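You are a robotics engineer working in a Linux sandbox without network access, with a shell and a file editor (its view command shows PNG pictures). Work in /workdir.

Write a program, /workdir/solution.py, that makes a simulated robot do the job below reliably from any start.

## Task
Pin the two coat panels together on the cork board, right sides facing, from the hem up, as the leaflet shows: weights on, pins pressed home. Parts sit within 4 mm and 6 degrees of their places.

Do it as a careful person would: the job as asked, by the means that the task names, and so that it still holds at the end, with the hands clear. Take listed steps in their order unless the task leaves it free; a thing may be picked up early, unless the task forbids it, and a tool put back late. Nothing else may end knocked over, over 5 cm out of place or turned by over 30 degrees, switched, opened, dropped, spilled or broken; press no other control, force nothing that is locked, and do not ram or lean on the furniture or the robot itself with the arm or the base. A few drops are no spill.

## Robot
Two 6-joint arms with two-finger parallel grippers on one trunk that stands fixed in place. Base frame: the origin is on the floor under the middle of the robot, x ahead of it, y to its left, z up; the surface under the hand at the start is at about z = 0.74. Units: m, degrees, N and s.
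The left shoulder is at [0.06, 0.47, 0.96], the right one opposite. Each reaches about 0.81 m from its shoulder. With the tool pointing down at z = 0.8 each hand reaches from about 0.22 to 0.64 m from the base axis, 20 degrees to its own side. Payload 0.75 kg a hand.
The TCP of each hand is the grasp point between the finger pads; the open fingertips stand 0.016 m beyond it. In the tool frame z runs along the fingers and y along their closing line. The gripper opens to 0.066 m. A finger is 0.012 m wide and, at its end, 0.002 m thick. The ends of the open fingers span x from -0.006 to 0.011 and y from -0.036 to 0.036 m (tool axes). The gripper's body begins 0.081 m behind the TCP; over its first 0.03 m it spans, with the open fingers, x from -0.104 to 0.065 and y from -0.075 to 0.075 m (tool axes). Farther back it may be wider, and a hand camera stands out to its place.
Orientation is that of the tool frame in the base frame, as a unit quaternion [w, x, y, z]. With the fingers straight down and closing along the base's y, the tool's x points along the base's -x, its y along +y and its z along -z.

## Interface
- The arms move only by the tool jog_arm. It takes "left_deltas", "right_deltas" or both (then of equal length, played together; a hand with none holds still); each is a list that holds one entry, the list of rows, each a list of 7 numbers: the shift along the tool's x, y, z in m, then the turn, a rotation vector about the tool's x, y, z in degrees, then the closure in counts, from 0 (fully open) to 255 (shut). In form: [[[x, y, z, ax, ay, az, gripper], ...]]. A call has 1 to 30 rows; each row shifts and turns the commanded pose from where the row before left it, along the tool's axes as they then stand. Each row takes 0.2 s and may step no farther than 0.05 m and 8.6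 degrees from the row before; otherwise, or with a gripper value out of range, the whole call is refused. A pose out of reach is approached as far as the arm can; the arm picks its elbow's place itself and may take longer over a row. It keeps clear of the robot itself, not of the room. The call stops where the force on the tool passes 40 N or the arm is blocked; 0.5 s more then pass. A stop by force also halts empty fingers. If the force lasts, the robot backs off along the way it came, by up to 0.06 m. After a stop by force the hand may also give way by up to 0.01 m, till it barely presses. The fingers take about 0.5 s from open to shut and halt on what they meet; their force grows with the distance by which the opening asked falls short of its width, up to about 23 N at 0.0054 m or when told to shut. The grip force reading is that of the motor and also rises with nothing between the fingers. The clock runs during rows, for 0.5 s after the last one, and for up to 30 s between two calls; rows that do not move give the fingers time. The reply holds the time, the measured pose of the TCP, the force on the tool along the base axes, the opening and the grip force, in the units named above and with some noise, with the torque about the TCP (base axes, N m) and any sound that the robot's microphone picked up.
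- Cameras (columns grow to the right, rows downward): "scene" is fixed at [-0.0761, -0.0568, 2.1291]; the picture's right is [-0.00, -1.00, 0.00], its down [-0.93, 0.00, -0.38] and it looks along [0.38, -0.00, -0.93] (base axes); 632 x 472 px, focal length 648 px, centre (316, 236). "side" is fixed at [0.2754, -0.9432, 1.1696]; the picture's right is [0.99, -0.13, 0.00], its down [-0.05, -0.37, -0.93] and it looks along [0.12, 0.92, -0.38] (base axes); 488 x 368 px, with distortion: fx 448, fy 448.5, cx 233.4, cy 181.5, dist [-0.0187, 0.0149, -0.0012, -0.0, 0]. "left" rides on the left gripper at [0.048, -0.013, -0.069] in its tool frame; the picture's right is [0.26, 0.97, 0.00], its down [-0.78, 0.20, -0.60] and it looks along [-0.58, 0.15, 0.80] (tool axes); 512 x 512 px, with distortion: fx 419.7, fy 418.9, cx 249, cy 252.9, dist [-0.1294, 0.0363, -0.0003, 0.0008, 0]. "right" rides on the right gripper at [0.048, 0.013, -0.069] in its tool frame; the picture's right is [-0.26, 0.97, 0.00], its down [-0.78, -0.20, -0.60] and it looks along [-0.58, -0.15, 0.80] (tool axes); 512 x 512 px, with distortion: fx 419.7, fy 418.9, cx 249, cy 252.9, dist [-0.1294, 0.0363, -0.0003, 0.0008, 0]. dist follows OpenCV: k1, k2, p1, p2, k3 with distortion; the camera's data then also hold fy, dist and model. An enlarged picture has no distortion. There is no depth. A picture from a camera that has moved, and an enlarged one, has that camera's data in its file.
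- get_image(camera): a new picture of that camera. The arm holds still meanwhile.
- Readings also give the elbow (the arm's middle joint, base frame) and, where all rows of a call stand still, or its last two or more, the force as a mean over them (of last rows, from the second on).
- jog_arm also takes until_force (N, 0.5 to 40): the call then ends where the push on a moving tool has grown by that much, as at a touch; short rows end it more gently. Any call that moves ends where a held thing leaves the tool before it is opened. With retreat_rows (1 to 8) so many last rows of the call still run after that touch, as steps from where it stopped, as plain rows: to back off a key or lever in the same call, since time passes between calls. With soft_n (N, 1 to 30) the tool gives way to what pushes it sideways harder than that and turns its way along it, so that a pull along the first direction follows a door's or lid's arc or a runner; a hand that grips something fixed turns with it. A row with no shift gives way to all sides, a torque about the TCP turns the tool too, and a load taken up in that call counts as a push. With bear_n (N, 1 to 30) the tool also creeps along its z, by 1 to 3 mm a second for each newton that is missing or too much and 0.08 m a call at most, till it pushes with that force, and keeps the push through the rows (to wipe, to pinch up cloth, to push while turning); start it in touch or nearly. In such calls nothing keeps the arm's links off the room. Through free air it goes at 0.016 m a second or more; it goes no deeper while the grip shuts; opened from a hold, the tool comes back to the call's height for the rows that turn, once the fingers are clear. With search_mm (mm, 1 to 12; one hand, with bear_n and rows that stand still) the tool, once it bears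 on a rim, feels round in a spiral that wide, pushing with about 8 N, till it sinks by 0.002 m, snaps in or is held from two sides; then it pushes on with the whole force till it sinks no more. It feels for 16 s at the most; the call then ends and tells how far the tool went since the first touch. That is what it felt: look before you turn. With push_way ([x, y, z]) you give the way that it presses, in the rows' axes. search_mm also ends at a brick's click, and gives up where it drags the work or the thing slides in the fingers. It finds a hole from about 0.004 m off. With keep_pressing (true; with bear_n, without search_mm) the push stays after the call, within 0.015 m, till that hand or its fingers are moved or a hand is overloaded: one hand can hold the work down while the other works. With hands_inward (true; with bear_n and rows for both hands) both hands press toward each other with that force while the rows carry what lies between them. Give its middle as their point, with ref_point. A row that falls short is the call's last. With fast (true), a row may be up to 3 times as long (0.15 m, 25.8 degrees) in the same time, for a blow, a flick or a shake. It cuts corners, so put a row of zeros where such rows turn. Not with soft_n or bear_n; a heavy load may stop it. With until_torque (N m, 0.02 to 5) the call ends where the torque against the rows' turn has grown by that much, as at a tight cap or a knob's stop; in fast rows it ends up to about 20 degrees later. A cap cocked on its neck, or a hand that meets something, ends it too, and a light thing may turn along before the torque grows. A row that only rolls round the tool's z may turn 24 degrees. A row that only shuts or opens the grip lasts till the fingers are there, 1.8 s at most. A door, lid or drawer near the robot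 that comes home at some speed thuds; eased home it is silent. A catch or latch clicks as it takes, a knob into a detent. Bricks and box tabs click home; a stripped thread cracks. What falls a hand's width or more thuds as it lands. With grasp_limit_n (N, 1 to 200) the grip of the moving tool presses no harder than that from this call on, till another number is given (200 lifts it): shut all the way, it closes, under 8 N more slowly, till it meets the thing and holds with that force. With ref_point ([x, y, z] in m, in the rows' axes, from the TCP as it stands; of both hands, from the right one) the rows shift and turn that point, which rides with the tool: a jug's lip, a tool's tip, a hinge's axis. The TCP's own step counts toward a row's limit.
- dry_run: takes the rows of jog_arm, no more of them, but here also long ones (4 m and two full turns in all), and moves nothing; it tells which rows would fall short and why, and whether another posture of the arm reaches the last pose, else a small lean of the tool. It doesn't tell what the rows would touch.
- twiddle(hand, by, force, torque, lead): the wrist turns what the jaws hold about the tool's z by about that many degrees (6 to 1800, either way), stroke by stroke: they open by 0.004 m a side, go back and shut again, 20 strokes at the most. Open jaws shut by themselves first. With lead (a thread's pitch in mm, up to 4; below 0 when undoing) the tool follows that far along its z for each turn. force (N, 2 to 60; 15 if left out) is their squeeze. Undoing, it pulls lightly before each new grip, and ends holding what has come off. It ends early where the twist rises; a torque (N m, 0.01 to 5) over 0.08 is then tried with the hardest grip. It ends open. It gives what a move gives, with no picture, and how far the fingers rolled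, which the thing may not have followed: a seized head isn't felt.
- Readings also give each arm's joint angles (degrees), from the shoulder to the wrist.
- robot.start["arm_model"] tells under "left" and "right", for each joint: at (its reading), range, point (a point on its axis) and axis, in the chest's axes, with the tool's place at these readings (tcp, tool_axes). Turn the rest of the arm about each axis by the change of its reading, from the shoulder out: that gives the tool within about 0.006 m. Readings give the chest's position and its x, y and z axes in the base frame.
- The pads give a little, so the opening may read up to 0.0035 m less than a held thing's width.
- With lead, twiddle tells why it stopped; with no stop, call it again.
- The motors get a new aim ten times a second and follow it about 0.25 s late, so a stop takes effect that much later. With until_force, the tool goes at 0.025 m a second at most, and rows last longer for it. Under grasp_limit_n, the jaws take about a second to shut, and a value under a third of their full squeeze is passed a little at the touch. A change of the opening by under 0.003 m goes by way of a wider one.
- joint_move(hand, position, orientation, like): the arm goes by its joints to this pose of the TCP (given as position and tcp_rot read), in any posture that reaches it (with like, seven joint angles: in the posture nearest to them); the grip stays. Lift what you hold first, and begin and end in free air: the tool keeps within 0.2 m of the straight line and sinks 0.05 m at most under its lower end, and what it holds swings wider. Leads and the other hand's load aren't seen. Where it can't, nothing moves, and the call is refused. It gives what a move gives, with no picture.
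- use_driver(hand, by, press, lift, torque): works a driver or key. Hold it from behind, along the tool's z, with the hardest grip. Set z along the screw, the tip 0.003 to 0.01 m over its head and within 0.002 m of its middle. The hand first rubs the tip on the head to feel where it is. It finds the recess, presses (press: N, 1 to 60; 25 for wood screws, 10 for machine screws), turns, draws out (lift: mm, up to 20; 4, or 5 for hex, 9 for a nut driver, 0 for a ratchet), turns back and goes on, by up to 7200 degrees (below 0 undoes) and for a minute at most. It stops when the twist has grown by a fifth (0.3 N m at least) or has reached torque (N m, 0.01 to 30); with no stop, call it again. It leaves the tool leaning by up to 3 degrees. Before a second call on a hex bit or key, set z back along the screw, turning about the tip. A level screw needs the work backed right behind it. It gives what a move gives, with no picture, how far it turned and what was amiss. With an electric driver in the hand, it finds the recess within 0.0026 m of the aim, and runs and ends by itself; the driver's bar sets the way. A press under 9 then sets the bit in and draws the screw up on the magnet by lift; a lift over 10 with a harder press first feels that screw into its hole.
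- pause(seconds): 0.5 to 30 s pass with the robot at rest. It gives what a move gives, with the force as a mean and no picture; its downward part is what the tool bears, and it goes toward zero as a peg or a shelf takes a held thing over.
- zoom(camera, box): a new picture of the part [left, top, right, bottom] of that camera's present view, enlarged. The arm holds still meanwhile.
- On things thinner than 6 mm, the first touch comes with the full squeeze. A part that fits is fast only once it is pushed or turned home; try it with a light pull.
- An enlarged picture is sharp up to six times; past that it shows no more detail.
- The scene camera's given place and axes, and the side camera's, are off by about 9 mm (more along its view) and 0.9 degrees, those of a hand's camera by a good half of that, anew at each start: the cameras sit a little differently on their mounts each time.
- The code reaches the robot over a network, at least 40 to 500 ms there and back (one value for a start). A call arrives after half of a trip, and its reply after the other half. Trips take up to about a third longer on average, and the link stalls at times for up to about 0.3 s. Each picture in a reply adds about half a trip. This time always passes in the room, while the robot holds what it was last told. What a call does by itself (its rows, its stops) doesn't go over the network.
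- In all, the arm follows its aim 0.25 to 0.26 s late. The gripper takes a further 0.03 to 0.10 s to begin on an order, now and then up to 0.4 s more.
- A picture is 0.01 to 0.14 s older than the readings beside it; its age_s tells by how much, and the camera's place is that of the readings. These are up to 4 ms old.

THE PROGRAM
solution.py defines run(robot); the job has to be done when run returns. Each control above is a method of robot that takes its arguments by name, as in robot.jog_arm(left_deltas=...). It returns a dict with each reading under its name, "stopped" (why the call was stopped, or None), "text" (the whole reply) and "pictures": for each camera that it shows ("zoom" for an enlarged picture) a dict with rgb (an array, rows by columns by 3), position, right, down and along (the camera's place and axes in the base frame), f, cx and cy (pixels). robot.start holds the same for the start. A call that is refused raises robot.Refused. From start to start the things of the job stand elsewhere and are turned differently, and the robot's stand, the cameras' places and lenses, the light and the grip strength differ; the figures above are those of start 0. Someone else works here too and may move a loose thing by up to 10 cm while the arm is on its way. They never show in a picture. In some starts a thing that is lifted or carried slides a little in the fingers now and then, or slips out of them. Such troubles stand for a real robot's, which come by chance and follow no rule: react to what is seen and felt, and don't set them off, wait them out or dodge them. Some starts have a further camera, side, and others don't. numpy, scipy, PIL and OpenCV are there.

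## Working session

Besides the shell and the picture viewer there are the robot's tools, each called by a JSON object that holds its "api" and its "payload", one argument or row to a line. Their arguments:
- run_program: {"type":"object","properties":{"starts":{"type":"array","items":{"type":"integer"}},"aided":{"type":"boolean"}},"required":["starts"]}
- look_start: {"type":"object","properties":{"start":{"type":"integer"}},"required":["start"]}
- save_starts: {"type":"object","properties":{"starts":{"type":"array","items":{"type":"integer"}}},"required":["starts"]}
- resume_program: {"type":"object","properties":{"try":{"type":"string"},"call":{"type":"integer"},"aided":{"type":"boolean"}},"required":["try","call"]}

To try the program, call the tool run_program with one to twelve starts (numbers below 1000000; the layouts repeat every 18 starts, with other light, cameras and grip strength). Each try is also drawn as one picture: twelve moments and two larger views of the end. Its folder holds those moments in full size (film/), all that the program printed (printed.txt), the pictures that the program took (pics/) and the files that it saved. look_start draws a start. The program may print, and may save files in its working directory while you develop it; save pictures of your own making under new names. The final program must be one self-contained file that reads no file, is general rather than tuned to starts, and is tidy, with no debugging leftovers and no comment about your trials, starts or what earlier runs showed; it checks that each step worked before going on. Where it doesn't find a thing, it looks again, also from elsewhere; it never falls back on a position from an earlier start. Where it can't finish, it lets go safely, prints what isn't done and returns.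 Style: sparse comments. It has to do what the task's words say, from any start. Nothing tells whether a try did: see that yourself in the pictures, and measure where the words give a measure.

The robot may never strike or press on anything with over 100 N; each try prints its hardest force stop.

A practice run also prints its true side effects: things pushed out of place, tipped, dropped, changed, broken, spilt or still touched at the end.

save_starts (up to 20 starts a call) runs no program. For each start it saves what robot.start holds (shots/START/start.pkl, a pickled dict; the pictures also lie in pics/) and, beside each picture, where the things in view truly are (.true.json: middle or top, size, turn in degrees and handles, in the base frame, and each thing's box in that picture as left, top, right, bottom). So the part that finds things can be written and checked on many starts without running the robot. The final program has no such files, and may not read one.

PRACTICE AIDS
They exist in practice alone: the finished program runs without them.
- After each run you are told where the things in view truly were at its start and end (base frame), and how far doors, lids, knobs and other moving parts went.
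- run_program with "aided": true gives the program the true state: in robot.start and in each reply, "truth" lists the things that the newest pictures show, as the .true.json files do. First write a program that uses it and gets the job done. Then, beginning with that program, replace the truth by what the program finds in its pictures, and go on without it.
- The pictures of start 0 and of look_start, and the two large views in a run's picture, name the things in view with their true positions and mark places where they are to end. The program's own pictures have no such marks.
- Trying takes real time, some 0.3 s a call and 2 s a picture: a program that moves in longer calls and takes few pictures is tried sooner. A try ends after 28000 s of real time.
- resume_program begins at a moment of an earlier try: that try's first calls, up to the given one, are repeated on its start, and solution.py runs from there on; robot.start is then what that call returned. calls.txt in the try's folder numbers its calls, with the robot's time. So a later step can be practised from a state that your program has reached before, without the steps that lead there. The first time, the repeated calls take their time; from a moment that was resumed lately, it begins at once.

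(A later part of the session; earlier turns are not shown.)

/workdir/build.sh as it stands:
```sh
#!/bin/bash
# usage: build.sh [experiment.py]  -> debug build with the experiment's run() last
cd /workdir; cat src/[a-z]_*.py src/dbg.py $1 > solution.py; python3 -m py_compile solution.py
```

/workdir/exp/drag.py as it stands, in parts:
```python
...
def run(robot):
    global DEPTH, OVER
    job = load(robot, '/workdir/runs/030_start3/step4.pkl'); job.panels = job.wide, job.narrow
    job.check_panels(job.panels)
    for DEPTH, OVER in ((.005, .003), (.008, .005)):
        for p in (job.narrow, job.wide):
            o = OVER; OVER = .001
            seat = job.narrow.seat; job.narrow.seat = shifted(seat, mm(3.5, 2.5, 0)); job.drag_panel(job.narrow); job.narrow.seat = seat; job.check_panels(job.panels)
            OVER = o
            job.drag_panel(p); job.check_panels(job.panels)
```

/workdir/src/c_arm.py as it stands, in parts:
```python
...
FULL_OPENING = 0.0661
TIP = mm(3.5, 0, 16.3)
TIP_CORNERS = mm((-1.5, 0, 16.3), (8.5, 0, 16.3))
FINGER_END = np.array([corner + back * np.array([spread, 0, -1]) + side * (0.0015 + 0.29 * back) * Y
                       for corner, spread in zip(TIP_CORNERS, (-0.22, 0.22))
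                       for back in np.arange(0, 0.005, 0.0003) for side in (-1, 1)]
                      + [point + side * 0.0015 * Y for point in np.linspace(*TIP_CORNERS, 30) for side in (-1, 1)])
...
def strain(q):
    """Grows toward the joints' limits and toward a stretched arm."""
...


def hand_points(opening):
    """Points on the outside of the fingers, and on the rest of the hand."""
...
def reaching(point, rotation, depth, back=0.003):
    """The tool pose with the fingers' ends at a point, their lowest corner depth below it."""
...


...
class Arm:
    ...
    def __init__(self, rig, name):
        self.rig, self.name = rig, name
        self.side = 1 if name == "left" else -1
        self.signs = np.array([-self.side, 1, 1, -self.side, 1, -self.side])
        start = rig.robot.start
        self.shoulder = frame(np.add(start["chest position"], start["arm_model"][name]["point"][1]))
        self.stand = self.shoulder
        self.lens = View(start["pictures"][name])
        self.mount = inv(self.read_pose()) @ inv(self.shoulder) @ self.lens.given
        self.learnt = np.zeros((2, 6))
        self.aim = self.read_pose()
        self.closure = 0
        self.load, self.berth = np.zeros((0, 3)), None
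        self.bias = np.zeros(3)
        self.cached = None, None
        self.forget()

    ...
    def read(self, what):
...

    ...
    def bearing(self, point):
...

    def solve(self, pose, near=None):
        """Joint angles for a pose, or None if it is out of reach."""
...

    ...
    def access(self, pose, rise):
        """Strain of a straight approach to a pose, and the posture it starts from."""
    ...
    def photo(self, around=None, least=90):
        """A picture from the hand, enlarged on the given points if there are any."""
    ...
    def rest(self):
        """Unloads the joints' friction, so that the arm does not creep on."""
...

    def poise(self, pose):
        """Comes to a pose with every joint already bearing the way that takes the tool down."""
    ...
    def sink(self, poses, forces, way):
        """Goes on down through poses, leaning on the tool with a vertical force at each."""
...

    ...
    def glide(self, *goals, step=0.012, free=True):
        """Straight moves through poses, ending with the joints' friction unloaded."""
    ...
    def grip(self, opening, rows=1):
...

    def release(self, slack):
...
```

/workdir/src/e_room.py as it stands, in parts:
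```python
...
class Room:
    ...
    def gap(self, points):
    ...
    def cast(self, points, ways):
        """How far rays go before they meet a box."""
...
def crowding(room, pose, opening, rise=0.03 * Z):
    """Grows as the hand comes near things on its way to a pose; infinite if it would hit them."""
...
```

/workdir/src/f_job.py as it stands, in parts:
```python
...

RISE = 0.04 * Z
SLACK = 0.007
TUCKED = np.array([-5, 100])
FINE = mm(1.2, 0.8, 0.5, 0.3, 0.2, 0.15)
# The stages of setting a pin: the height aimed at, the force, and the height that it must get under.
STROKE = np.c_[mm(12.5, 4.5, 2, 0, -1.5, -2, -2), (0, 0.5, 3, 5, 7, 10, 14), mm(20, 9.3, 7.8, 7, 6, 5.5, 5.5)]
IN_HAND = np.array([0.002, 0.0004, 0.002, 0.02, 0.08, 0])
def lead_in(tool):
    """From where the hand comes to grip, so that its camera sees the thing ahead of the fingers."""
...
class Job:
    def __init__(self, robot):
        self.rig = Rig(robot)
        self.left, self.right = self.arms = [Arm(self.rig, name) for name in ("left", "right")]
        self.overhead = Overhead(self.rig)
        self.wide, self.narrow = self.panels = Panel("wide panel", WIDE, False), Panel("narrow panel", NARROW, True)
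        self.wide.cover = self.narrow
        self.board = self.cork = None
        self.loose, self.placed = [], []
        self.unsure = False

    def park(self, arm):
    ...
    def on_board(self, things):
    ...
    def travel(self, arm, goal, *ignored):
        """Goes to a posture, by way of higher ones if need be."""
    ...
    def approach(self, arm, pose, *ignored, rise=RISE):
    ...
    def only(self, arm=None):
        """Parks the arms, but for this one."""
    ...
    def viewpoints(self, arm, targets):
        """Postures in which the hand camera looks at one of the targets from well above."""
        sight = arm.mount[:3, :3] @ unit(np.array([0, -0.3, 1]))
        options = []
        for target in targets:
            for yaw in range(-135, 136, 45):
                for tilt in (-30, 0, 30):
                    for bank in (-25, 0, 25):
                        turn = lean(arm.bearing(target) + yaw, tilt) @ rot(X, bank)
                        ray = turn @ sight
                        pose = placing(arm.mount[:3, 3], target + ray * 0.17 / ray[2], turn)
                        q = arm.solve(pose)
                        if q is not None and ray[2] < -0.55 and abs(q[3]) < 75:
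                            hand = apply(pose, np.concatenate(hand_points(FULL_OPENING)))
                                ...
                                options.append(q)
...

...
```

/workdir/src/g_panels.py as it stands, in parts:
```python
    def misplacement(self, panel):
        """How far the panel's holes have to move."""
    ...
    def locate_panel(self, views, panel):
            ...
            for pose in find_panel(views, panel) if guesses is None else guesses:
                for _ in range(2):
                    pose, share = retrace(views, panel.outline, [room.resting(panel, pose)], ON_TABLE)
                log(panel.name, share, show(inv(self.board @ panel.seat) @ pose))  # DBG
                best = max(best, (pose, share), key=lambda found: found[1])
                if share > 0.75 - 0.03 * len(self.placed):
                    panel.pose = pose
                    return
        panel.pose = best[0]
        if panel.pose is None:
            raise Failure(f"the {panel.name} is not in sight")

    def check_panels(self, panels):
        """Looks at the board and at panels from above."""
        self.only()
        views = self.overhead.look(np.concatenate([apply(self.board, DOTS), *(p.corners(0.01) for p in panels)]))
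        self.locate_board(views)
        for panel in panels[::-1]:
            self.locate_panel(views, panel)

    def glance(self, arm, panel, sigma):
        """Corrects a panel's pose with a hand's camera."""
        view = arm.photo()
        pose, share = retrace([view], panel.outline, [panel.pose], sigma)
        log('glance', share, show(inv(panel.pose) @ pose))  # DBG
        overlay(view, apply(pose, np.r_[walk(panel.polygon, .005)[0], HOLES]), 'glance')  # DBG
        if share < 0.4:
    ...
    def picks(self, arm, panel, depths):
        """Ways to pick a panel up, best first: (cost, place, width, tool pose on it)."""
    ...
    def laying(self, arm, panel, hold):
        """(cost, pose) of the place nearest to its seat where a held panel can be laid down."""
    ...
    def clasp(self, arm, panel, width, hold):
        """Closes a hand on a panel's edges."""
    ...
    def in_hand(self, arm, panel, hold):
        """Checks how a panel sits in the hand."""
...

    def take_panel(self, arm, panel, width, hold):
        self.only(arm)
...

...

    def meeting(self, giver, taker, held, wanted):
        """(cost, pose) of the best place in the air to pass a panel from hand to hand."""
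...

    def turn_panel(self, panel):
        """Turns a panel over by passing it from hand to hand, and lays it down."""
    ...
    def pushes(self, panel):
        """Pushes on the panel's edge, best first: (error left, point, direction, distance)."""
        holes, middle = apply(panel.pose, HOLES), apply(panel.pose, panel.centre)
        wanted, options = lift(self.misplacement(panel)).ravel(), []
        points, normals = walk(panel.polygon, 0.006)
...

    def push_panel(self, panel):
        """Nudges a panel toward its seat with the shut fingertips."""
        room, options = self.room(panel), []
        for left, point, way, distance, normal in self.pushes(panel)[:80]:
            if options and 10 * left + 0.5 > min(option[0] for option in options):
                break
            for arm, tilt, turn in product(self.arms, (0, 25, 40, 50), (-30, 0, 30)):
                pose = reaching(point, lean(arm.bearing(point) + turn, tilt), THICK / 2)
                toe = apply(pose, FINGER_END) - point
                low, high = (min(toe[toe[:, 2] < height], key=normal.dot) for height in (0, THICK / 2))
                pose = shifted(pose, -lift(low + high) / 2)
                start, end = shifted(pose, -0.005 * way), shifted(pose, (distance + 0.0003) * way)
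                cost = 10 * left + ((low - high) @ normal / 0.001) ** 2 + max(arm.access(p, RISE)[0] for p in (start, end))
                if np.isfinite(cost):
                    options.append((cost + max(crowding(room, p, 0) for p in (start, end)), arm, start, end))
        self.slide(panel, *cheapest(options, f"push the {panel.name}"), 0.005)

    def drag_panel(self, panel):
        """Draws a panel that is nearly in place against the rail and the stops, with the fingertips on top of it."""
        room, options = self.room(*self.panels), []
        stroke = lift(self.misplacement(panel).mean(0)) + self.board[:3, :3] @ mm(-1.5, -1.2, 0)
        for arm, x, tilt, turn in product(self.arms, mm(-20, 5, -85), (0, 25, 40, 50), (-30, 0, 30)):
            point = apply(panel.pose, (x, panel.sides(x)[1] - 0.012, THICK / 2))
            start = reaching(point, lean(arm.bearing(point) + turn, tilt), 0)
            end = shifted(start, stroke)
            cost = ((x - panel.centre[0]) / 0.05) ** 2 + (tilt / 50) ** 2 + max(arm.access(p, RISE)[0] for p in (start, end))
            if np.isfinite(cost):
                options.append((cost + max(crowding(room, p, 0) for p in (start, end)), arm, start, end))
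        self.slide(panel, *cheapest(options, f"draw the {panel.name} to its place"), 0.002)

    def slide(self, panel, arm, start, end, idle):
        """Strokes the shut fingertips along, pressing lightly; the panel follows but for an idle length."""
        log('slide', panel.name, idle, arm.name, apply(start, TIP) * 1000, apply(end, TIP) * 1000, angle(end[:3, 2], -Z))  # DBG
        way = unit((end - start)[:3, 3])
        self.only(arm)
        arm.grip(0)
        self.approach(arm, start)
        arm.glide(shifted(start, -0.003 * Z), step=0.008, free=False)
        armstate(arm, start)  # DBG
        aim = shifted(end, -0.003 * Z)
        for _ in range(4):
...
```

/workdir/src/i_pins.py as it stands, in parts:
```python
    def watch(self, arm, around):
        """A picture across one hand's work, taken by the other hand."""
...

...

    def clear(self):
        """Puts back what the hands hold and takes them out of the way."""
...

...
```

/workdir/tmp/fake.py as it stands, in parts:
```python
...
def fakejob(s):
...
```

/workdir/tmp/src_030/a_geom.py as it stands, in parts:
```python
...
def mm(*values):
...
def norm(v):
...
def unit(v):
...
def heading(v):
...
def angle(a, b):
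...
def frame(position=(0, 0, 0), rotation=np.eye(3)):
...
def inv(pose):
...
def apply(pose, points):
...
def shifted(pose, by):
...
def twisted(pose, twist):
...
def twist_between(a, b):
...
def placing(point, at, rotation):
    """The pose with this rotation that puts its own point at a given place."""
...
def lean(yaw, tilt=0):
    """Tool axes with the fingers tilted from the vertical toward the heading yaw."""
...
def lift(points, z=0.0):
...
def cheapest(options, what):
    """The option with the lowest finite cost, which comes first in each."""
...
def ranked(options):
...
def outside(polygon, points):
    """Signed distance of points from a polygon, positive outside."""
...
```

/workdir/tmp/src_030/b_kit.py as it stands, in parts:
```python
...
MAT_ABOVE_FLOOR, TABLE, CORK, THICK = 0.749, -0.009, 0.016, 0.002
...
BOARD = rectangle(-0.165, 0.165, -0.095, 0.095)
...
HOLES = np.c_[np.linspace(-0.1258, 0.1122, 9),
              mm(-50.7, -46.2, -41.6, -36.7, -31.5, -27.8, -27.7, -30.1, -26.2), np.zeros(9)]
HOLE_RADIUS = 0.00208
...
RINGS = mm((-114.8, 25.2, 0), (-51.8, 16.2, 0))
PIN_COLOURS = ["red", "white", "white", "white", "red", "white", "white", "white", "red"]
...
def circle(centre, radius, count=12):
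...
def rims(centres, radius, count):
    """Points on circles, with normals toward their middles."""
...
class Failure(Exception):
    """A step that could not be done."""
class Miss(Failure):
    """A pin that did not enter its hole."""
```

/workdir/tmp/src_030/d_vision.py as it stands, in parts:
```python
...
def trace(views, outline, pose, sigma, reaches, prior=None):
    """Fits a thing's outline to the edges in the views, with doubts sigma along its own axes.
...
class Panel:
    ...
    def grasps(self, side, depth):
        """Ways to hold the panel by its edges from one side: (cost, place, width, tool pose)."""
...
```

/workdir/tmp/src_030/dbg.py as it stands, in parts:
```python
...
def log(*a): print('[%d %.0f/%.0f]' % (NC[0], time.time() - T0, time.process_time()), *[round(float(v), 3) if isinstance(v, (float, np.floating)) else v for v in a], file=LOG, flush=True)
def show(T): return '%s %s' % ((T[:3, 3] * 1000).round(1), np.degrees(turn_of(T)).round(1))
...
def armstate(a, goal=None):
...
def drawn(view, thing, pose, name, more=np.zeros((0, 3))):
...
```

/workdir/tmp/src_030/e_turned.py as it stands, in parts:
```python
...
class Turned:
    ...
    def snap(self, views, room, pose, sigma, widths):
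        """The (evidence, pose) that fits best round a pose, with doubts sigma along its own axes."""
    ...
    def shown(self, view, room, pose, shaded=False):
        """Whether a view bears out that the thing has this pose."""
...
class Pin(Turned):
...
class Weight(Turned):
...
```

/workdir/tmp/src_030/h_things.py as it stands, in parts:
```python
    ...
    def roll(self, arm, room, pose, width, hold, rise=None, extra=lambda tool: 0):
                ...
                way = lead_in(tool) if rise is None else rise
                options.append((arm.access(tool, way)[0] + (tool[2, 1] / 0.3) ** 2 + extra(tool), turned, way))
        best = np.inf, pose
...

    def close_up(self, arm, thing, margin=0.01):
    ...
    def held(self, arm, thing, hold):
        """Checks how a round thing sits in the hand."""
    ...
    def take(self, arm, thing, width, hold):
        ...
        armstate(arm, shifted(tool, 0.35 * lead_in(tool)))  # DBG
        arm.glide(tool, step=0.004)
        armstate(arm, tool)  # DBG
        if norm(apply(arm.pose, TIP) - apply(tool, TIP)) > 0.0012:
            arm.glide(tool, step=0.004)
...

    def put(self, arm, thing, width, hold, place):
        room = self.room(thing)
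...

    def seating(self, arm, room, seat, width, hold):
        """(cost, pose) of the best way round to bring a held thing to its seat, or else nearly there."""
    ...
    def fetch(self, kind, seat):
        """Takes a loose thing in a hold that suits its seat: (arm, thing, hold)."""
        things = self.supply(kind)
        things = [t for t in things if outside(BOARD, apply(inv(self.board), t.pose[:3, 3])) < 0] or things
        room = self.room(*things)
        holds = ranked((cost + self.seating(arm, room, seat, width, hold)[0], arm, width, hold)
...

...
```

```bash
cd /workdir; ./L "panel|slide|miss|board|NOTE" | grep -v cheapest | cut -c1-120
```

```text
196 board 0.986 [0.1 -0.7 16.] [0. 0. 0.]
196 narrow panel 0.939 [0.1 0.1 0.] [0. -0. 0.]
196 wide panel 1.0 [0.1 0.6 0.] [0. 0. 0.]
196 slide narrow panel 0.005 0.001 right [-18.95 -16.24 22.13] [-17.06 -15.05 22.13] 25.0
198 r miss [1.1 0.8 0.1] 0.3 F [2 3 1] o 0.0
199 r miss [2.1 2.2 0.3] 0.6 F [4 3 0] o 0.0
203 board 0.995 [0.1 -0.7 16.] [0. 0. -0.]
203 narrow panel 1.0 [2.2 1.9 0.] [-0. 0. 0.]
203 wide panel 1.0 [2.1 2.3 0.] [0. 0. 0.]
203 slide narrow panel 0.005 0.003 right [-16.87 -14.4 22.13] [-20.55 -17.54 22.13] 25.0
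205 r miss [1.6 1. -0.] 0.4 F [-2 -4 2] o 0.0
206 r miss [1.2 1.1 0.3] 1.1 F [2 2 1] o 0.0
210 board 0.986 [0.1 -0.7 16.] [0. 0. 0.]
210 narrow panel 0.997 [2.2 2. 0.] [-0. 0. 0.]
210 wide panel 1.0 [2.1 2.4 0.] [0. 0. 0.]
210 slide narrow panel 0.005 0.001 right [-16.85 -14.32 22.13] [-17.02 -15.02 22.13] 25.0
212 r miss [0.8 0.3 -0.] 0.2 F [3 3 2] o 0.0
213 r miss [1.3 1.3 0.] 0.9 F [8 7 1] o 0.0
217 board 0.986 [0.1 -0.6 16.] [0. 0. 0.]
217 narrow panel 0.993 [2.2 2.1 0.] [-0. 0. 0.]
217 wide panel 1.0 [2.1 2.5 0.] [0. 0. 0.]
217 slide wide panel 0.005 0.003 left [-16.89 20.36 20.13] [-20.5 16.66 20.13] 25.0
219 l miss [0.8 0.2 0.3] 0.3 F [4 -3 5] o 0.0
220 l miss [0.7 -3. 1.6] 0.7 F [3 -3 0] o 0.0
224 board 0.986 [0.1 -0.7 16.] [0. 0. 0.]
224 narrow panel 1.0 [1.9 1.8 0.] [-0. 0. 0.]
224 wide panel 1.0 [1.9 2.1 0.] [0. 0. 0.1]
224 slide narrow panel 0.008 0.001 right [-17.07 -14.56 22.13] [-16.97 -15.04 22.13] 25.0
226 r miss [1. 0. 0.7] 0.4 F [0 0 1] o 0.0
227 r miss [2.7 1.9 0.3] 1.4 F [8 9 1] o 0.0
231 board 0.986 [0.1 -0.7 16.] [0. 0. 0.]
231 narrow panel 0.993 [2.2 2.1 0.] [-0. 0. 0.]
231 wide panel 1.0 [2.1 2.5 0.] [0. 0. 0.]
231 slide narrow panel 0.008 0.005 right [-16.79 -14.23 22.13] [-20.47 -17.55 22.13] 25.0
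233 r miss [1. 0.2 1.7] 0.2 F [-7 -6 0] o 0.0
234 r miss [-0.1 -0.7 -0.] 1.1 F [6 5 2] o 0.0
238 board 0.986 [0.2 -0.6 16.] [0. 0. 0.]
238 narrow panel 0.993 [2.2 2.2 0.] [-0. 0. 0.]
238 wide panel 1.0 [2.1 2.6 0.] [0. 0. 0.]
238 slide narrow panel 0.008 0.001 right [-16.75 -14.09 22.13] [-16.92 -15. 22.13] 25.0
240 r miss [0.6 0.9 0.5] 0.3 F [-6 -5 0] o 0.0
241 r miss [1.3 2.2 0.4] 1.1 F [-4 -4 2] o 0.0
245 board 0.99 [0.2 -0.6 16.] [0. 0. 0.]
245 narrow panel 0.986 [2.2 2.3 0.] [-0. 0. 0.]
245 wide panel 1.0 [2.1 2.6 0.] [0. 0. 0.]
245 slide wide panel 0.008 0.005 left [-16.77 20.52 20.13] [-20.38 16.68 20.13] 25.0
247 l miss [0.5 0.6 0.4] 0.2 F [-5 6 2] o 0.0
248 l miss [5.2 -0.4 0.4] 1.2 F [8 -4 6] o 0.0
252 board 0.99 [0.2 -0.7 16.] [0. 0. 0.]
252 narrow panel 0.973 [1.9 -0. 0.] [-0. 0. -0.]
252 wide panel 1.0 [1.9 0.5 0.] [-0. 0. 0.1]
```

```bash
cd /workdir && sed -i 's/((.005, .003), (.008, .005))/((.003, .008), (.005, .012))/' exp/drag.py && ./build.sh exp/drag.py
```

```text
(no output)
```

{"api": "resume_program", "payload": {
  "try": "030_start3",
  "call": 194
}}

```text
start 3: the program ran to its end; ended at 518 s after 58 calls; force stops 0; side effects: none; picture: runs/033_start3/film.png
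truly, at the start (base frame, m): trial side panel middle [0.543, 0.226, 0.764], turned -90.0 degrees; trial front panel middle [0.543, -0.179, 0.764], turned 90.0 degrees; brass cloth weight middle [0.495, 0.41, 0.765], turned -112.0 degrees; brass cloth weight middle [0.568, 0.44, 0.765], turned 150.0 degrees; push pin middle [0.459, -0.273, 0.754], turned -109.0 degrees; push pin middle [0.455, -0.348, 0.768], turned -90.0 degrees; push pin middle [0.505, -0.252, 0.754], turned -113.0 degrees; push pin middle [0.526, -0.361, 0.768], turned -107.0 degrees; push pin middle [0.555, -0.266, 0.754], turned -137.0 degrees; push pin middle [0.555, -0.348, 0.768], turned -90.0 degrees; push pin middle [0.58, -0.303, 0.768], turned -90.0 degrees; push pin middle [0.678, -0.4, 0.754], turned -138.0 degrees; push pin middle [0.598, -0.248, 0.754], turned 92.0 degrees; seam kit board middle [0.54, 0.01, 0.752], turned -90.0 degrees; pinning board middle [0.54, 0.01, 0.761], turned -90.0 degrees
truly, at the end (base frame, m): trial side panel middle [0.545, 0.011, 0.766], turned -90.0 degrees; trial front panel middle [0.545, -0.018, 0.768], turned -90.0 degrees; brass cloth weight middle [0.495, 0.41, 0.765], turned -112.0 degrees; brass cloth weight middle [0.568, 0.44, 0.765], turned 150.0 degrees; push pin middle [0.459, -0.273, 0.754], turned -109.0 degrees; push pin middle [0.455, -0.348, 0.768], turned -90.0 degrees; push pin middle [0.505, -0.252, 0.754], turned -113.0 degrees; push pin middle [0.526, -0.363, 0.768], turned -107.0 degrees; push pin middle [0.555, -0.266, 0.754], turned -137.0 degrees; push pin middle [0.555, -0.348, 0.768], turned -90.0 degrees; push pin middle [0.58, -0.303, 0.768], turned -90.0 degrees; push pin middle [0.678, -0.4, 0.754], turned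 -138.0 degrees; push pin middle [0.598, -0.248, 0.754], turned 92.0 degrees
```

```bash
cd /workdir; ./L "panel|slide|miss|board|NOTE" | grep -v cheapest | cut -c1-120
```

```text
196 board 0.986 [0.1 -0.7 16.] [0. 0. 0.]
196 narrow panel 0.939 [0.1 0.1 0.] [0. -0. 0.]
196 wide panel 1.0 [0.1 0.6 0.] [0. 0. 0.]
196 slide narrow panel 0.003 0.001 right [-18.95 -16.24 22.13] [-17.06 -15.05 22.13] 25.0
198 r miss [1.5 0.5 -0.1] 0.6 F [3 3 3] o 0.0
199 r miss [1.7 1.7 2.7] 0.4 F [-8 -8 0] o 0.0
203 board 0.99 [0.1 -0.7 16.] [0. 0. -0.]
203 narrow panel 1.0 [0.6 1.3 0.] [-0. 0. -0.]
203 wide panel 1.0 [0.6 1.6 0.] [0. 0. -0.]
203 slide narrow panel 0.003 0.008 right [-18.42 -15.05 22.13] [-20.54 -17.53 22.13] 25.0
205 r miss [2.7 0.8 0.] 0.6 F [1 1 0] o 0.0
206 r miss [-3. -4.7 0.3] 0.4 F [1 2 0] o 0.0
210 board 0.995 [0. -0.7 16.] [0. 0. 0.]
210 narrow panel 0.983 [-0.1 0.3 0.] [-0. 0. 0.1]
210 wide panel 1.0 [-0.1 0.7 0.] [0. 0. 0.]
210 slide narrow panel 0.003 0.001 right [-19.13 -16.05 22.13] [-17.07 -15.07 22.13] 25.0
212 r miss [0.1 0.3 0.2] 0.2 F [-5 -5 1] o 0.0
213 r miss [1.7 2.3 3.2] 0.5 F [-8 -8 0] o 0.0
217 board 0.99 [0. -0.7 16.] [0. 0. -0.]
217 narrow panel 1.0 [2.1 2.2 0.] [-0. 0. 0.]
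217 wide panel 1.0 [2.1 2.6 0.] [0. 0. 0.1]
217 slide wide panel 0.003 0.008 left [-16.94 20.39 20.13] [-20.59 16.64 20.13] 25.0
219 l miss [0.8 -0.1 0.2] 0.2 F [-2 2 4] o 0.0
220 l miss [-4.2 -5.5 0.4] 0.3 F [1 -1 -1] o 0.0
224 board 0.99 [0.1 -0.7 16.] [0. 0. 0.]
224 narrow panel 1.0 [1.8 1.9 0.] [-0. 0. -0.]
224 wide panel 1.0 [1.8 2.3 0.] [0. 0. 0.]
224 slide narrow panel 0.005 0.001 right [-17.22 -14.48 22.13] [-17. -15.09 22.13] 25.0
226 r miss [0.3 0. 0.3] 0.4 F [-6 -7 -1] o 0.0
227 r miss [2.4 -0.5 0.5] 0.6 F [-3 -4 -1] o 0.0
231 board 0.99 [0.1 -0.7 16.] [0. 0. 0.]
231 narrow panel 0.997 [2.2 2.4 0.] [-0. 0. 0.]
231 wide panel 1.0 [2.1 2.8 0.] [0. 0. 0.]
231 slide narrow panel 0.005 0.012 right [-16.83 -14.02 22.13] [-20.51 -17.59 22.13] 25.0
233 r miss [0.3 0.8 0.1] 0.3 F [-5 -4 2] o 0.0
234 r miss [-6. -5.9 0.3] 0.9 F [3 2 0] o 0.0
238 board 0.99 [0.1 -0.7 16.] [0. 0. 0.]
238 narrow panel 1.0 [2.2 2.4 0.] [-0. 0. 0.]
238 wide panel 1.0 [2.1 2.8 0.] [0. 0. 0.]
238 slide narrow panel 0.005 0.001 right [-16.82 -13.97 22.13] [-17. -15.09 22.13] 25.0
240 r miss [1.1 -0.7 0.6] 0.2 F [-4 -5 1] o 0.0
241 r miss [1.4 0.5 0.1] 0.7 F [-4 -4 2] o 0.0
245 board 0.99 [0.1 -0.7 16.] [0. 0. 0.]
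245 narrow panel 1.0 [2.2 2.5 0.] [-0. 0. 0.]
245 wide panel 1.0 [2.1 2.8 0.] [0. 0. 0.]
245 slide wide panel 0.005 0.012 left [-16.89 20.6 20.13] [-20.5 16.56 20.13] 25.0
247 l miss [1.6 0.4 0.4] 0.2 F [0 0 0] o 0.0
248 l miss [-5.1 -8.2 0.4] 0.3 F [-1 0 1] o 0.0
252 board 0.99 [0.1 -0.8 16.] [0. 0. 0.]
252 narrow panel 1.0 [2.1 1.3 0.] [-0. 0. 0.2]
252 wide panel 1.0 [2.1 1.6 0.] [0. 0. 0.2]
```

```bash
cd /workdir && cat > tmp/ed.py <<'E'
def sub(f, a, b):
    s = open('/workdir/src/'+f).read(); assert s.count(a) == 1, (f, a, s.count(a)); open('/workdir/src/'+f,'w').write(s.replace(a, b))
def cut(f, a, b, new):
    """replaces from a up to (not including) b"""
    s = open('/workdir/src/'+f).read(); i = s.index(a); j = s.index(b, i + 1) if b else len(s)
    open('/workdir/src/'+f,'w').write(s[:i] + new + s[j:])
E
python3 - <<'E'
exec(open('/workdir/tmp/ed.py').read())
cut('g_panels.py', '    def take_panel', '    def meeting', '''    def grip_panel(self, arm, panel, width, hold):
        self.only(arm)
        arm.grip(min(width + 0.01, FULL_OPENING))
        self.approach(arm, panel.pose @ hold)
        arm.glide(shifted(panel.pose @ hold, 0.014 * Z))
        self.glance(arm, panel, (0.002, 0.002, 0.0005, 0.005, 0.005, 0.02))
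        hold = self.clasp(arm, panel, width, hold)
        arm.berth = arm.pose
        return hold

    def take_panel(self, arm, panel, width, hold):
        hold = self.grip_panel(arm, panel, width, hold)
        arm.glide(shifted(arm.pose, RISE), step=0.008)
        return self.in_hand(arm, panel, hold)

    def leave_panel(self, arm, panel, hold, place):
        """Slides a held panel to a place, till its hem meets the rail, and lets go."""
        goal = aim = place @ shifted(hold, OVERRUN)
        for _ in range(3):
            arm.glide(aim, step=0.002, free=False)
            armstate(arm, goal)  # DBG
            panel.pose = arm.pose @ inv(hold)
            if (apply(inv(place) @ panel.pose, HOLES) - HOLES < OVERRUN / 2 + mm(0.3, 1, 9)).all():
                break
            aim = twisted(aim, 0.5 * twist_between(arm.pose, goal) * (1, 1, 0, 0, 0, 1))
        log('   let go at', show(inv(place) @ panel.pose))  # DBG
        self.let_go(arm)

    def put_panel(self, arm, panel, hold):
        place, = cheapest([self.laying(arm, panel, hold)], f"lay the {panel.name} down")
        beside = place @ frame(mm(3.5, 3.5, 0))
        self.approach(arm, beside @ hold, panel)
        arm.glide(shifted(beside @ hold, 0.02 * Z))
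        hold = self.in_hand(arm, panel, hold)
        tips = apply(place @ hold, hand_points(arm.opening)[0])
        up = Z * max(place[2, 3] - THICK / 2 - tips[:, 2].min(), 0)
        arm.glide(shifted(beside @ hold, up), step=0.004, free=False)
        armstate(arm, shifted(beside @ hold, up))  # DBG
        self.leave_panel(arm, panel, hold, shifted(place, up))

    def carry_panel(self, panel):
        options = [(cost + self.laying(arm, panel, hold)[0], arm, width, hold)
                   for arm in self.arms for cost, _, width, hold in self.picks(arm, panel, mm(5, 1.3))]
        arm, width, hold = cheapest(options, f"carry the {panel.name}")
        log('carry', arm.name, width, show(hold))  # DBG
        self.put_panel(arm, panel, self.take_panel(arm, panel, width, hold))

    def shift_panel(self, panel):
        """Slides a panel to its seat by its edges, if a hand can get hold of them."""
        seat = self.board @ panel.seat
        for _, arm, width, hold in ranked((cost + arm.access(seat @ hold, RISE)[0], arm, width, hold) for arm in self.arms
                                          for cost, _, width, hold in self.picks(arm, panel, mm(1))):
            log('shift', arm.name, width, show(hold))  # DBG
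            self.leave_panel(arm, panel, self.grip_panel(arm, panel, width, hold), seat)
            return True
        return False

''')
sub('g_panels.py', "wanted, options = lift(self.misplacement(panel)).ravel(), []", "wanted, options = lift(self.misplacement(panel) + self.board[:3, :3] @ OVERRUN / 3).ravel(), []")
cut('g_panels.py', '    def push_panel', None, '''    def push_panel(self, panel):
        """Nudges a panel toward its seat with the shut fingertips, if there is a push that helps."""
        room, options = self.room(panel), []
        for left, point, way, distance, normal in self.pushes(panel)[:80]:
            if left > 0.7 or options and 10 * left + 0.5 > options[0][0]:
                break
            for arm, tilt, turn in product(self.arms, (0, 25, 40, 50), (-30, 0, 30)):
                pose = reaching(point, lean(arm.bearing(point) + turn, tilt), THICK / 2)
                toe = apply(pose, FINGER_END) - point
                low, high = (min(toe[toe[:, 2] < height], key=normal.dot) for height in (0, THICK / 2))
                pose = shifted(pose, -lift(low + high) / 2)
                start, end = shifted(pose, -0.005 * way), shifted(pose, distance * way)
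                cost = 10 * left + ((low - high) @ normal / 0.001) ** 2 + max(arm.access(p, RISE)[0] for p in (start, end))
                if np.isfinite(cost):
                    cost += max(crowding(room, p, 0) for p in (start, end))
                    options = ranked(options + [(cost, arm, start, end, way)])
        if not options:
            return False
        _, arm, start, end, way = options[0]
        log('push', arm.name, apply(start, TIP) * 1000, apply(end, TIP) * 1000, angle(end[:3, 2], -Z))  # DBG
        self.only(arm)
        arm.grip(0)
        self.approach(arm, start)
        arm.glide(shifted(start, -0.003 * Z), step=0.008, free=False)
        armstate(arm, start)  # DBG
        aim = shifted(end, -0.003 * Z)
        for _ in range(4):
            arm.glide(aim, step=0.003, free=False)
            armstate(arm, end)  # DBG
            short = (apply(end, TIP) - apply(arm.pose, TIP)) @ way
            if short < 0.0003:
                break
            aim = shifted(aim, min(short, 0.001) * way)
        arm.glide(shifted(end, 0.006 * Z - 0.004 * way), shifted(end, RISE - 0.004 * way))
        panel.pose = shifted(panel.pose, (end - start)[:3, 3] - 0.005 * way)
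        return True

    def arrange(self, panels, tolerances, first_hole=0):
        """Brings panels to their seats, looking after each move; returns how far off their holes remain."""
        def error(panel):
            return norm(self.misplacement(panel)[first_hole:]).max()

        for tolerance in tolerances:
            for panel in (panel for panel in panels if error(panel) > tolerance):
                if panel.pose[2, 2] < 0:
                    self.turn_panel(panel)
                elif error(panel) > 0.055 or abs(self.misplacement(panel)[:, 2]).max() > 0.0025:
                    self.carry_panel(panel)
                elif not (self.push_panel(panel) or self.shift_panel(panel)):
                    continue
                self.check_panels(panels)
                break
        return max(map(error, panels))

    def lay_panel(self, index):
        if self.arrange(self.panels[:index + 1], mm(3, 0.9, 0.9, 1, 1.1, 1.2, 1.4, 1.6, 1.8)) > 0.0025:
            raise Failure(f"the {self.panels[index].name} does not come to its place")
''')
sub('f_job.py', "SLACK = 0.007\n", "SLACK = 0.007\nOVERRUN = mm(-2, -1, 0)\n")
sub('f_job.py', "        self.unsure = False\n", "        self.shunned = []\n        self.unsure = False\n")
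cut('f_job.py', "STROKE =", "IN_HAND", "STROKE = np.c_[mm(13, 4.5, 2, 0, -1.5, -2, -2), (0, 0.5, 3, 5, 7, 10, 14), mm(20, 9.3, 7.3, 5, 4.5, 4.5, 4.5)]\n")

# things
sub('h_things.py', '''                options.append((arm.access(tool, way)[0] + (tool[2, 1] / 0.3) ** 2 + extra(tool), turned, way))''',
'''                failed = sum(norm(twist_between(tool, other) * np.repeat([60, 4], 3)) < 1 for other in self.shunned)
                options.append((arm.access(tool, way)[0] + (tool[2, 1] / 0.3) ** 2 + 3 * failed + extra(tool), turned, way))''')
cut('h_things.py', '''        arm.glide(tool, step=0.004)
        armstate(arm, tool)  # DBG
        if norm''', '    def put(', '''        for _ in range(2):
            arm.glide(tool, step=0.004)
            armstate(arm, tool)  # DBG
            if (miss := norm(apply(arm.pose, TIP) - apply(tool, TIP))) < 0.0012:
                break
        if miss > 0.004 or abs(arm.grip(width - 0.008, 4) - width) > 0.004:
            self.shunned.append(tool)
            raise Failure(f"the {arm.name} hand missed the {thing.name}")
        armstate(arm, tool)  # DBG
        slip = (apply(inv(tool) @ arm.pose, TIP) - TIP) * (1, 0, 1)
        hold, arm.berth = hold @ frame(slip), arm.pose
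        arm.load = apply(inv(hold), np.r_[thing.surface, [thing.profile[0, 1] * Z]])
        # A needle that lies under or in something is drawn out lengthwise.
        if abs(pose[2, 2]) < 0.5 and room.gap(apply(pose, [thing.profile[0, 1] * Z])) < 0.001:
            arm.berth = shifted(arm.pose, 0.002 * Z - 0.013 * pose[:3, 2])
            log('   draws out')  # DBG
            arm.glide(arm.berth, step=0.003, free=False)
        arm.glide(shifted(arm.pose, RISE), step=0.008)
        return self.held(arm, thing, hold)

    def let_go(self, arm, slack=SLACK):
        arm.release(slack)
        arm.glide(shifted(arm.pose, lead_in(arm.pose)), step=0.006)

''')
sub('h_things.py', "        things = [t for t in things if outside(BOARD, apply(inv(self.board), t.pose[:3, 3])) < 0] or things\n", "        things = self.on_board(things) or things\n")
E
```

```text
(no output)
```

```bash
cd /workdir && python3 - <<'E'
exec(open('/workdir/tmp/ed.py').read())
sub('h_things.py', "0.002 * Z - 0.013 * pose[:3, 2]", "0.002 * Z + 0.013 * pose[:3, 2]")
cut('i_pins.py', '    def watch', '    def clear', '''    def lookout(self, arm, tool, point):
        """(cost, posture) of the best place for the other hand's camera to look across one hand's work."""
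        other, room, options = self.arms[arm is self.left], self.room(*self.loose), [(np.inf, None)]
        busy, hand = apply(tool, np.concatenate(hand_points(0.02))[::2]), np.concatenate(hand_points(FULL_OPENING))[::2]
        for across, tilt, distance in product(range(40, 141, 10), range(12, 61, 8), mm(190, 220, 250, 290, 340)):
            turn = lean(heading(tool[:3, 2]) + across * arm.side, tilt)
            pose = placing(other.mount[:3, 3], point - distance * turn @ other.gaze, turn)
            q = other.solve(pose)
            if q is not None and norm(apply(pose, hand)[:, None, :2] - busy[:, :2]).min() > 0.025:
                hidden = room.cast(lift(circle(point, 0.004), point[2] + 0.001), -turn @ other.gaze) < distance
                options.append((strain(q) + ((across - 90) / 30) ** 2 + ((tilt - 30) / 15) ** 2 + distance / 0.1
                                + 5 * hidden.mean(), q))
        return min(options, key=lambda option: option[0])

    def two_views(self, arm, mouth):
        """Pictures of a hole from both hands, set against its rim; the working hand's comes last."""
        other = self.arms[arm is self.left]
        other.grip(FULL_OPENING)
        self.travel(other, *cheapest([self.lookout(arm, arm.pose, mouth)], "watch the pin"))
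        other.rest()
        around = np.concatenate([lift(circle(mouth, 0.011), mouth[2] + z) for z in (-0.002, 0.042)])
        views = other.photo(around), arm.photo(around)
        views[0].hidden, views[1].hidden = views[0].hidden + views[1].hidden, []
        self.only(arm)
        rim, inward = rims([np.zeros(3)], HOLE_RADIUS, 24)
        outline = rim, inward, 0.0002 * np.cross(Z, inward), np.full(len(rim), 0.0001)
        for view in views:
            hole, share, _ = trace([view], lambda *_: outline, frame(mouth), np.repeat([0.001, 1e-5], 3), mm(1.6, 0.8, 0.4))
            ray = unit(mouth - view.pose[:3, 3])
            off = np.cross(ray, np.cross(hole[:3, 3] - mouth, ray))
            log('   hole', share, off * 1000)  # DBG
            if share > 0.6:
                view.pose = shifted(view.pose, -off)
            self.unsure |= share <= 0.6 or norm(off) > 0.0009
        return views

    def sight(self, arm, pin, hold, mouth):
        """How a pin is held, seen from two sides against the hole that it is to enter."""
        _, own = views = self.two_views(arm, mouth)
        room, pin.pose = self.room(pin), own.tool @ inv(hold)
        guess = pin.pose  # DBG
        for widths in (FINE[:3], FINE[1:]):
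            pin.pose = pin.snap(views, room, pin.pose, IN_HAND, widths)[1]
        log('sight', show(inv(guess) @ pin.pose), 'point', (apply(pin.pose, pin.point) - mouth) * 1000, 'axis', np.degrees(pin.pose[:2, 2]))  # DBG
        for v, n in zip(views, 'ab'): drawn(v, pin, pin.pose, n, lift(circle(mouth, HOLE_RADIUS), mouth[2]))  # DBG
        if abs(arm.opening - pin.width) > 0.004 or not pin.shown(own, room, pin.pose, True):
            raise Failure(f"the {pin.name} slipped")
        return inv(pin.pose) @ own.tool

    def press(self, arm, tool, point):
        """Leads a point of the tool straight down to its place in a pose and presses, till a pin snaps home."""
        snaps = self.rig.snaps

        def miss():
            return apply(arm.pose, point) - apply(tool, point)

        def stroke(way, bias):
            for start, end in zip(STROKE, STROKE[1:]):
                heights, forces, limits = np.linspace(start, end, 5)[1:].T
                going = arm.sink([shifted(tool, bias + z * Z) for z in heights], forces, way)
                log('   press', forces[-1], miss() * 1000, arm.read('force'))  # DBG
                if not going or self.rig.snaps > snaps or not -0.0025 < miss()[2] < limits[-1]:
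                    break
                bias = bias - 0.4 * lift(miss())
            return self.rig.snaps > snaps or miss()[2] < STROKE[-1, 2]

        for attempt in range(14):
            hover = (STROKE[0, 0] + 0.003 * (attempt == 0)) * Z
            way = arm.poise(shifted(tool, arm.bias + hover))
            off = miss() - hover
            log('   poise', off * 1000)  # DBG
            if attempt and norm(off[:2]) < 0.00065 + 0.00005 * attempt:
                if stroke(way, arm.bias - off * Z):
                    return arm.rest()
                break
            arm.bias = np.clip(arm.bias - max(0.7 / (1 + attempt / 2), 0.4) * off, -0.005, 0.005)
        arm.glide(shifted(arm.pose, 0.008 * Z), shifted(tool, HOVER), step=0.004, free=False)
        raise Miss("the pin does not go into its hole")

    def insert(self, arm, pin, seat, hold, mouth):
        for tries_left in (3, 2, 1, 0):
            hold = self.sight(arm, pin, hold, mouth)
            try:
                return self.press(arm, seat @ hold, apply(inv(hold), pin.point))
            except Miss:
                self.unsure = True
                if not tries_left:
                    raise

    def thumb(self, pin, seat):
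        """Presses a pin that stands in its hole home with the shut fingertips."""
        room, top, options = self.room(pin), apply(seat, -pin.foot), []
        for arm, tilt, turn in product(self.arms, (15, 30, 42, 52), (-20, 0, 20)):
            tool = placing(TIP_CORNERS[1], top, lean(arm.bearing(top) + turn, tilt))
            options.append((arm.access(tool, lead_in(tool))[0] + crowding(room, tool, 0) + (tilt / 50) ** 2, arm, tool))
        arm, tool = cheapest(options, "press the pin home")
        self.only(arm)
        arm.grip(0.03)
        self.approach(arm, tool, rise=lead_in(tool))
        self.check_pin(arm, pin, seat)
        arm.grip(0)
        self.press(arm, tool, TIP_CORNERS[1])
        arm.glide(shifted(arm.pose, lead_in(tool)))
        arm.grip(0.03)
        if self.check_pin(arm, pin, seat) > 0.002:
            raise Failure(f"the {pin.name} does not go home")

    def check_pin(self, arm, pin, seat):
        """Looks at a pin in its hole; returns how far it stands above its seat."""
        pin.pose = seat
        view, room = self.close_up(arm, pin, 0.003), self.room(pin)
        pin.pose = pin.snap([view], room, seat, np.array([0.0005, 0.0005, 0.003, 0.04, 0.04, 0]), FINE)[1]
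        drawn(view, pin, pin.pose, 'end')  # DBG
        log('PIN', len(self.placed) - 1, (pin.pose - seat)[:3, 3] * 1000, np.degrees(pin.pose[:2, 2]))  # DBG
        height = (pin.pose - seat)[2, 3]
        if height < -0.003 or not pin.shown(view, room, pin.pose, True):
            raise Failure(f"the {pin.name} does not stand in its hole")
        return height

    def bring_pin(self, index, seat):
        if self.unsure or index < 3:
            self.check_panels(self.panels)
            self.arrange(self.panels, mm(1.4, 1.6), index)
        self.unsure = False
        mouth = apply(self.narrow.pose, HOLES[index] + THICK / 2 * Z)
        arm, pin, hold = self.fetch(Pin(PIN_COLOURS[index]), seat)
        # The needle has to find both the panels' holes and the one in the cork.
        aim = shifted(seat, 0.4 * lift(mouth - seat[:3, 3]))
        aim, = cheapest([self.seating(arm, self.room(pin), aim, pin.width, hold)], f"set the {pin.name}")
        self.approach(arm, aim @ hold, pin, rise=0.03 * Z)
        arm.glide(shifted(aim @ hold, HOVER))
        self.insert(arm, pin, aim, hold, mouth)
        self.let_go(arm, 0.005)
        self.check_pin(arm, pin, seat)
        return pin

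    def set_pin(self, index):
        seat = self.board @ frame(HOLES[index] + 2 * THICK * Z - Pin.foot)
        there = [pin for pin in self.loose if pin.colour == PIN_COLOURS[index]
                 and norm((pin.pose - seat)[:2, 3]) < 0.005 and abs(pin.pose[2, 2]) > 0.9]
        pin = there[0] if there else self.bring_pin(index, seat)
        if self.rig.snaps <= self.heard:
            self.thumb(pin, seat)
        self.heard, pin.pose = self.rig.snaps, seat
        self.loose.remove(pin)
        self.placed.append(pin)

''')
sub('f_job.py', "        self.shunned = []\n        self.unsure = False\n", "        self.shunned = []\n        self.heard, self.unsure = 0, False\n")
sub('f_job.py', "RISE = 0.04 * Z\n", "RISE, HOVER = 0.04 * Z, 0.02 * Z\n")
sub('f_job.py', "        sight = arm.mount[:3, :3] @ unit(np.array([0, -0.3, 1]))\n", "")
sub('f_job.py', "ray = turn @ sight", "ray = turn @ arm.gaze")
sub('c_arm.py', "        self.learnt = np.zeros((2, 6))\n", "        self.gaze = self.mount[:3, :3] @ unit(np.array([0, -0.3, 1]))\n        self.learnt = np.zeros((2, 6))\n")
E
cat tmp/fake.py; cat >> src/dbg.py <<'E'
_load = load
def load(robot, path):
    job = _load(robot, path)
    if not hasattr(job, 'heard'):
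        job.panels = job.wide, job.narrow; job.shunned = []; job.heard = job.rig.snaps
        for a in job.arms: a.gaze = a.mount[:3, :3] @ unit(np.array([0, -0.3, 1]))
    return job
E
```

```text
exec(open('/workdir/tmp/t3.py').read().split('if __name__')[0])
import time
class R: pass
def fakejob(s):
    r = R(); r.start = pickle.load(open('shots/%d/start.pkl' % (s % 18), 'rb')); job = Job(r)
    c = [t for t in json.load(open('shots/%d/pics/000_scene.true.json' % (s % 18)))['things'] if t['name'] == 'seam kit board'][0]['centre']
    for a in job.arms: a.stand = inv(frame((c[0], c[1], .749))) @ a.shoulder
    job.board = frame(Z * CORK); job.c = c
    return job
```

```bash
cd /workdir && python3 - <<'E'
exec(open('/workdir/tmp/ed.py').read())
sub('i_pins.py', '''        self.insert(arm, pin, aim, hold, mouth)
        self.let_go(arm, 0.005)
''', '''        snaps = self.rig.snaps
        self.insert(arm, pin, aim, hold, mouth)
        self.let_go(arm, 0.005)
        self.snapped = index if self.rig.snaps > snaps else None
''')
sub('i_pins.py', '''        if self.rig.snaps <= self.heard:
            self.thumb(pin, seat)
        self.heard, pin.pose = self.rig.snaps, seat
''', '''        if self.snapped != index:
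            self.thumb(pin, seat)
        pin.pose = seat
''')
sub('f_job.py', "self.heard, self.unsure = 0, False", "self.snapped, self.unsure = None, False")
sub('dbg.py', "hasattr(job, 'heard')", "hasattr(job, 'snapped')")
sub('dbg.py', "job.heard = job.rig.snaps", "job.snapped = None")
E
cat > tmp/t21.py <<'E'
exec(open('/workdir/tmp/fake.py').read())
def log(*a): pass
for s in (1,3,0,2,7,6,8,15,9,13,14,17):
    job = fakejob(s); print(s, job.c)
    for p in job.panels: p.pose = job.board @ p.seat
    job.placed = [Weight('brass', job.board @ frame(r + THICK*Z - Weight.foot)) for r in RINGS]
    out = {'left': [], 'right': []}
    for i in range(9):
        seat = job.board @ frame(HOLES[i] + 2*THICK*Z - Pin.foot); room = job.room()
        if i in (0,2,4,6,7,8):
          for arm in job.arms:
            res = []
            for c, w, hold in list(Pin('red').grasps(True))[::3]:
                cost, pose = job.seating(arm, room, seat, w, hold)
                if np.isfinite(cost): res.append('%.0f/%.0f' % (cost, job.lookout(arm, shifted(pose @ hold, HOVER), apply(seat, Pin.foot))[0]))
            out[arm.name].append(','.join(res) or '-')
        job.placed.append(Pin('red', seat))
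    for k, v in out.items(): print('  ', k[0], ' | '.join(v))
E
time python3 tmp/t21.py
```

```text
1 [0.54, 0.06, 0.752]
   l 0/3,0/2,0/2,0/2 | 0/3,0/2,6/2,5/2 | 0/3,0/2,0/2,0/2 | 0/2,0/2,0/2,1/2 | 1/3,0/2,0/2,0/2 | 2/2,0/2,1/2
   r 0/3,0/2,0/2,0/2 | 0/3,0/3,0/2,0/2 | 0/2,0/2,0/2,1/2 | 1/2,0/2,0/2 | 2/2,1/2 | -
3 [0.54, 0.01, 0.752]
   l 0/3,0/2,0/2,0/2 | 0/3,0/2 | 0/3,0/2,1/2,1/2 | 2/2,0/2,0/2,0/2 | 2/2,2/2 | -
   r 0/2,0/2,0/2,0/2 | 0/2,0/3,0/2,0/2 | 0/2,0/3,0/2,0/2 | 0/2,0/2,0/2,0/2 | 1/2,0/2,0/2,0/2 | 7/2,3/2
0 [0.44, -0.04, 0.752]
   l 0/3,0/3,2/2,3/2 | 0/3,0/2 | 0/2,0/2,0/2,0/2 | 0/3,0/2,0/2,0/2 | 0/2,0/2,0/2,0/2 | 0/2,0/2,0/2
   r 0/2,0/2,0/2,0/2 | 0/inf,0/inf,0/2,0/2 | 0/5,0/5,0/2,0/2 | 0/2,0/4,0/2,0/2 | 0/2,0/3,0/2,0/2 | 0/2,0/2,0/2,0/2
2 [0.44, 0.01, 0.752]
   l 0/3,0/2,1/2,2/2 | 0/3,0/2 | 0/2,0/2,0/2,0/2 | 0/2,0/2,0/2,0/2 | 0/2,0/2,0/2,0/2 | 0/3,0/2,0/2,0/2
   r 0/3,0/2,0/2,0/2 | 0/4,0/4,0/2,0/2 | 0/3,0/3,0/2,0/2 | 0/2,0/2,0/2,0/2 | 0/2,0/2,0/2,0/2 | 0/2,0/2,0/2,1/2
7 [0.44, 0.06, 0.752]
   l 0/2,0/2,2/2,4/2 | 0/3,0/3,2/3,2/3 | 0/2,0/3,0/3,0/2 | 0/2,0/3,0/2,0/2 | 0/2,0/3,0/2,0/2 | 0/2,0/2,0/2,0/2
   r 0/3,0/2,0/2,0/2 | 0/3,0/2,0/2,0/2 | 0/3,0/3,0/2,0/2 | 0/2,0/2,0/2,0/2 | 0/3,0/2,0/2,0/2 | 0/2,0/2,0/2,0/2
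6 [0.49, -0.04, 0.752]
   l 0/3,0/3,0/2,0/2 | 0/3,0/2 | 0/2,0/2,2/2,2/2 | 2/3,0/2,0/2,0/2 | 1/2,1/2 | -
   r 0/3,0/2,0/2,0/2 | 0/5,0/5,0/2,0/2 | 0/4,0/4,0/2,0/2 | 0/2,0/3,0/2,0/2 | 0/2,0/2,0/3,0/2 | 0/2,0/2,0/2,1/2
8 [0.49, 0.01, 0.752]
   l 0/3,0/2,0/2,0/2 | 0/3,0/2,6/2,4/2 | 0/2,0/2,0/2,0/2 | 0/2,0/2,0/2,1/2 | 0/2,0/2,0/2,0/2 | 1/2,0/2,0/2
   r 0/3,0/2,0/2,0/2 | 0/4,0/4,0/2,0/2 | 0/3,0/3,0/2,0/2 | 0/2,0/2,0/2,0/2 | 0/2,0/2,0/2,0/2 | 0/3,0/2,0/2,0/2
15 [0.44, -0.09, 0.752]
   l 0/3,0/3,2/2,2/2 | 0/3,0/3 | 0/2,0/2,0/2,0/2 | 1/2,0/2,0/2 | 1/2,1/2 | -
   r 0/3,0/2,0/2,0/2 | 0/inf,0/inf,0/2,0/2 | 0/5,0/5,0/2,0/2 | 0/8,0/5,0/2,0/2 | 0/5,0/5,0/2,0/2 | 0/3,0/3,0/3,0/3
9 [0.49, 0.01, 0.752]
   l 0/3,0/2,0/2,0/2 | 0/3,0/2,6/2,4/2 | 0/2,0/2,0/2,0/2 | 0/2,0/2,0/2,1/2 | 0/2,0/2,0/2,0/2 | 1/2,0/2,0/2
   r 0/3,0/2,0/2,0/2 | 0/4,0/4,0/2,0/2 | 0/3,0/3,0/2,0/2 | 0/2,0/2,0/2,0/2 | 0/2,0/2,0/2,0/2 | 0/3,0/2,0/2,0/2
13 [0.44, 0.06, 0.752]
   l 0/3,0/2,2/2,4/2 | 0/4,0/4,2/4,2/4 | 0/2,0/3,0/3,0/2 | 0/2,0/2,0/2,0/2 | 0/2,0/2,0/2,0/2 | 0/2,0/2,0/2,0/2
   r 0/3,0/2,0/2,0/2 | 0/3,0/2,0/2,0/2 | 0/3,0/3,0/2,0/2 | 0/2,0/2,0/2,0/2 | 0/3,0/2,0/2,0/2 | 0/2,0/2,0/2,0/2
14 [0.44, 0.06, 0.752]
   l 0/3,0/2,2/2,4/2 | 0/4,0/4,2/4,2/4 | 0/2,0/3,0/3,0/2 | 0/2,0/3,0/2,0/2 | 0/2,0/3,0/3,0/2 | 0/2,0/2,0/2,0/2
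   r 0/3,0/2,0/2,0/2 | 0/3,0/2,0/2,0/2 | 0/3,0/3,0/2,0/2 | 0/2,0/2,0/2,0/2 | 0/3,0/2,0/2,0/2 | 0/2,0/2,0/2,0/2
17 [0.44, 0.06, 0.752]
   l 0/2,0/2,2/2,4/2 | 0/3,0/3,2/3,2/3 | 0/2,0/3,0/3,0/2 | 0/2,0/3,0/2,0/2 | 0/2,0/3,0/2,0/2 | 0/2,0/2,0/2,0/2
   r 0/3,0/2,0/2,0/2 | 0/3,0/2,0/2,0/2 | 0/3,0/3,0/2,0/2 | 0/2,0/2,0/2,0/2 | 0/3,0/2,0/2,0/2 | 0/2,0/2,0/2,0/2
real	2m39.189s
user	2m38.968s
sys	0m0.180s
```

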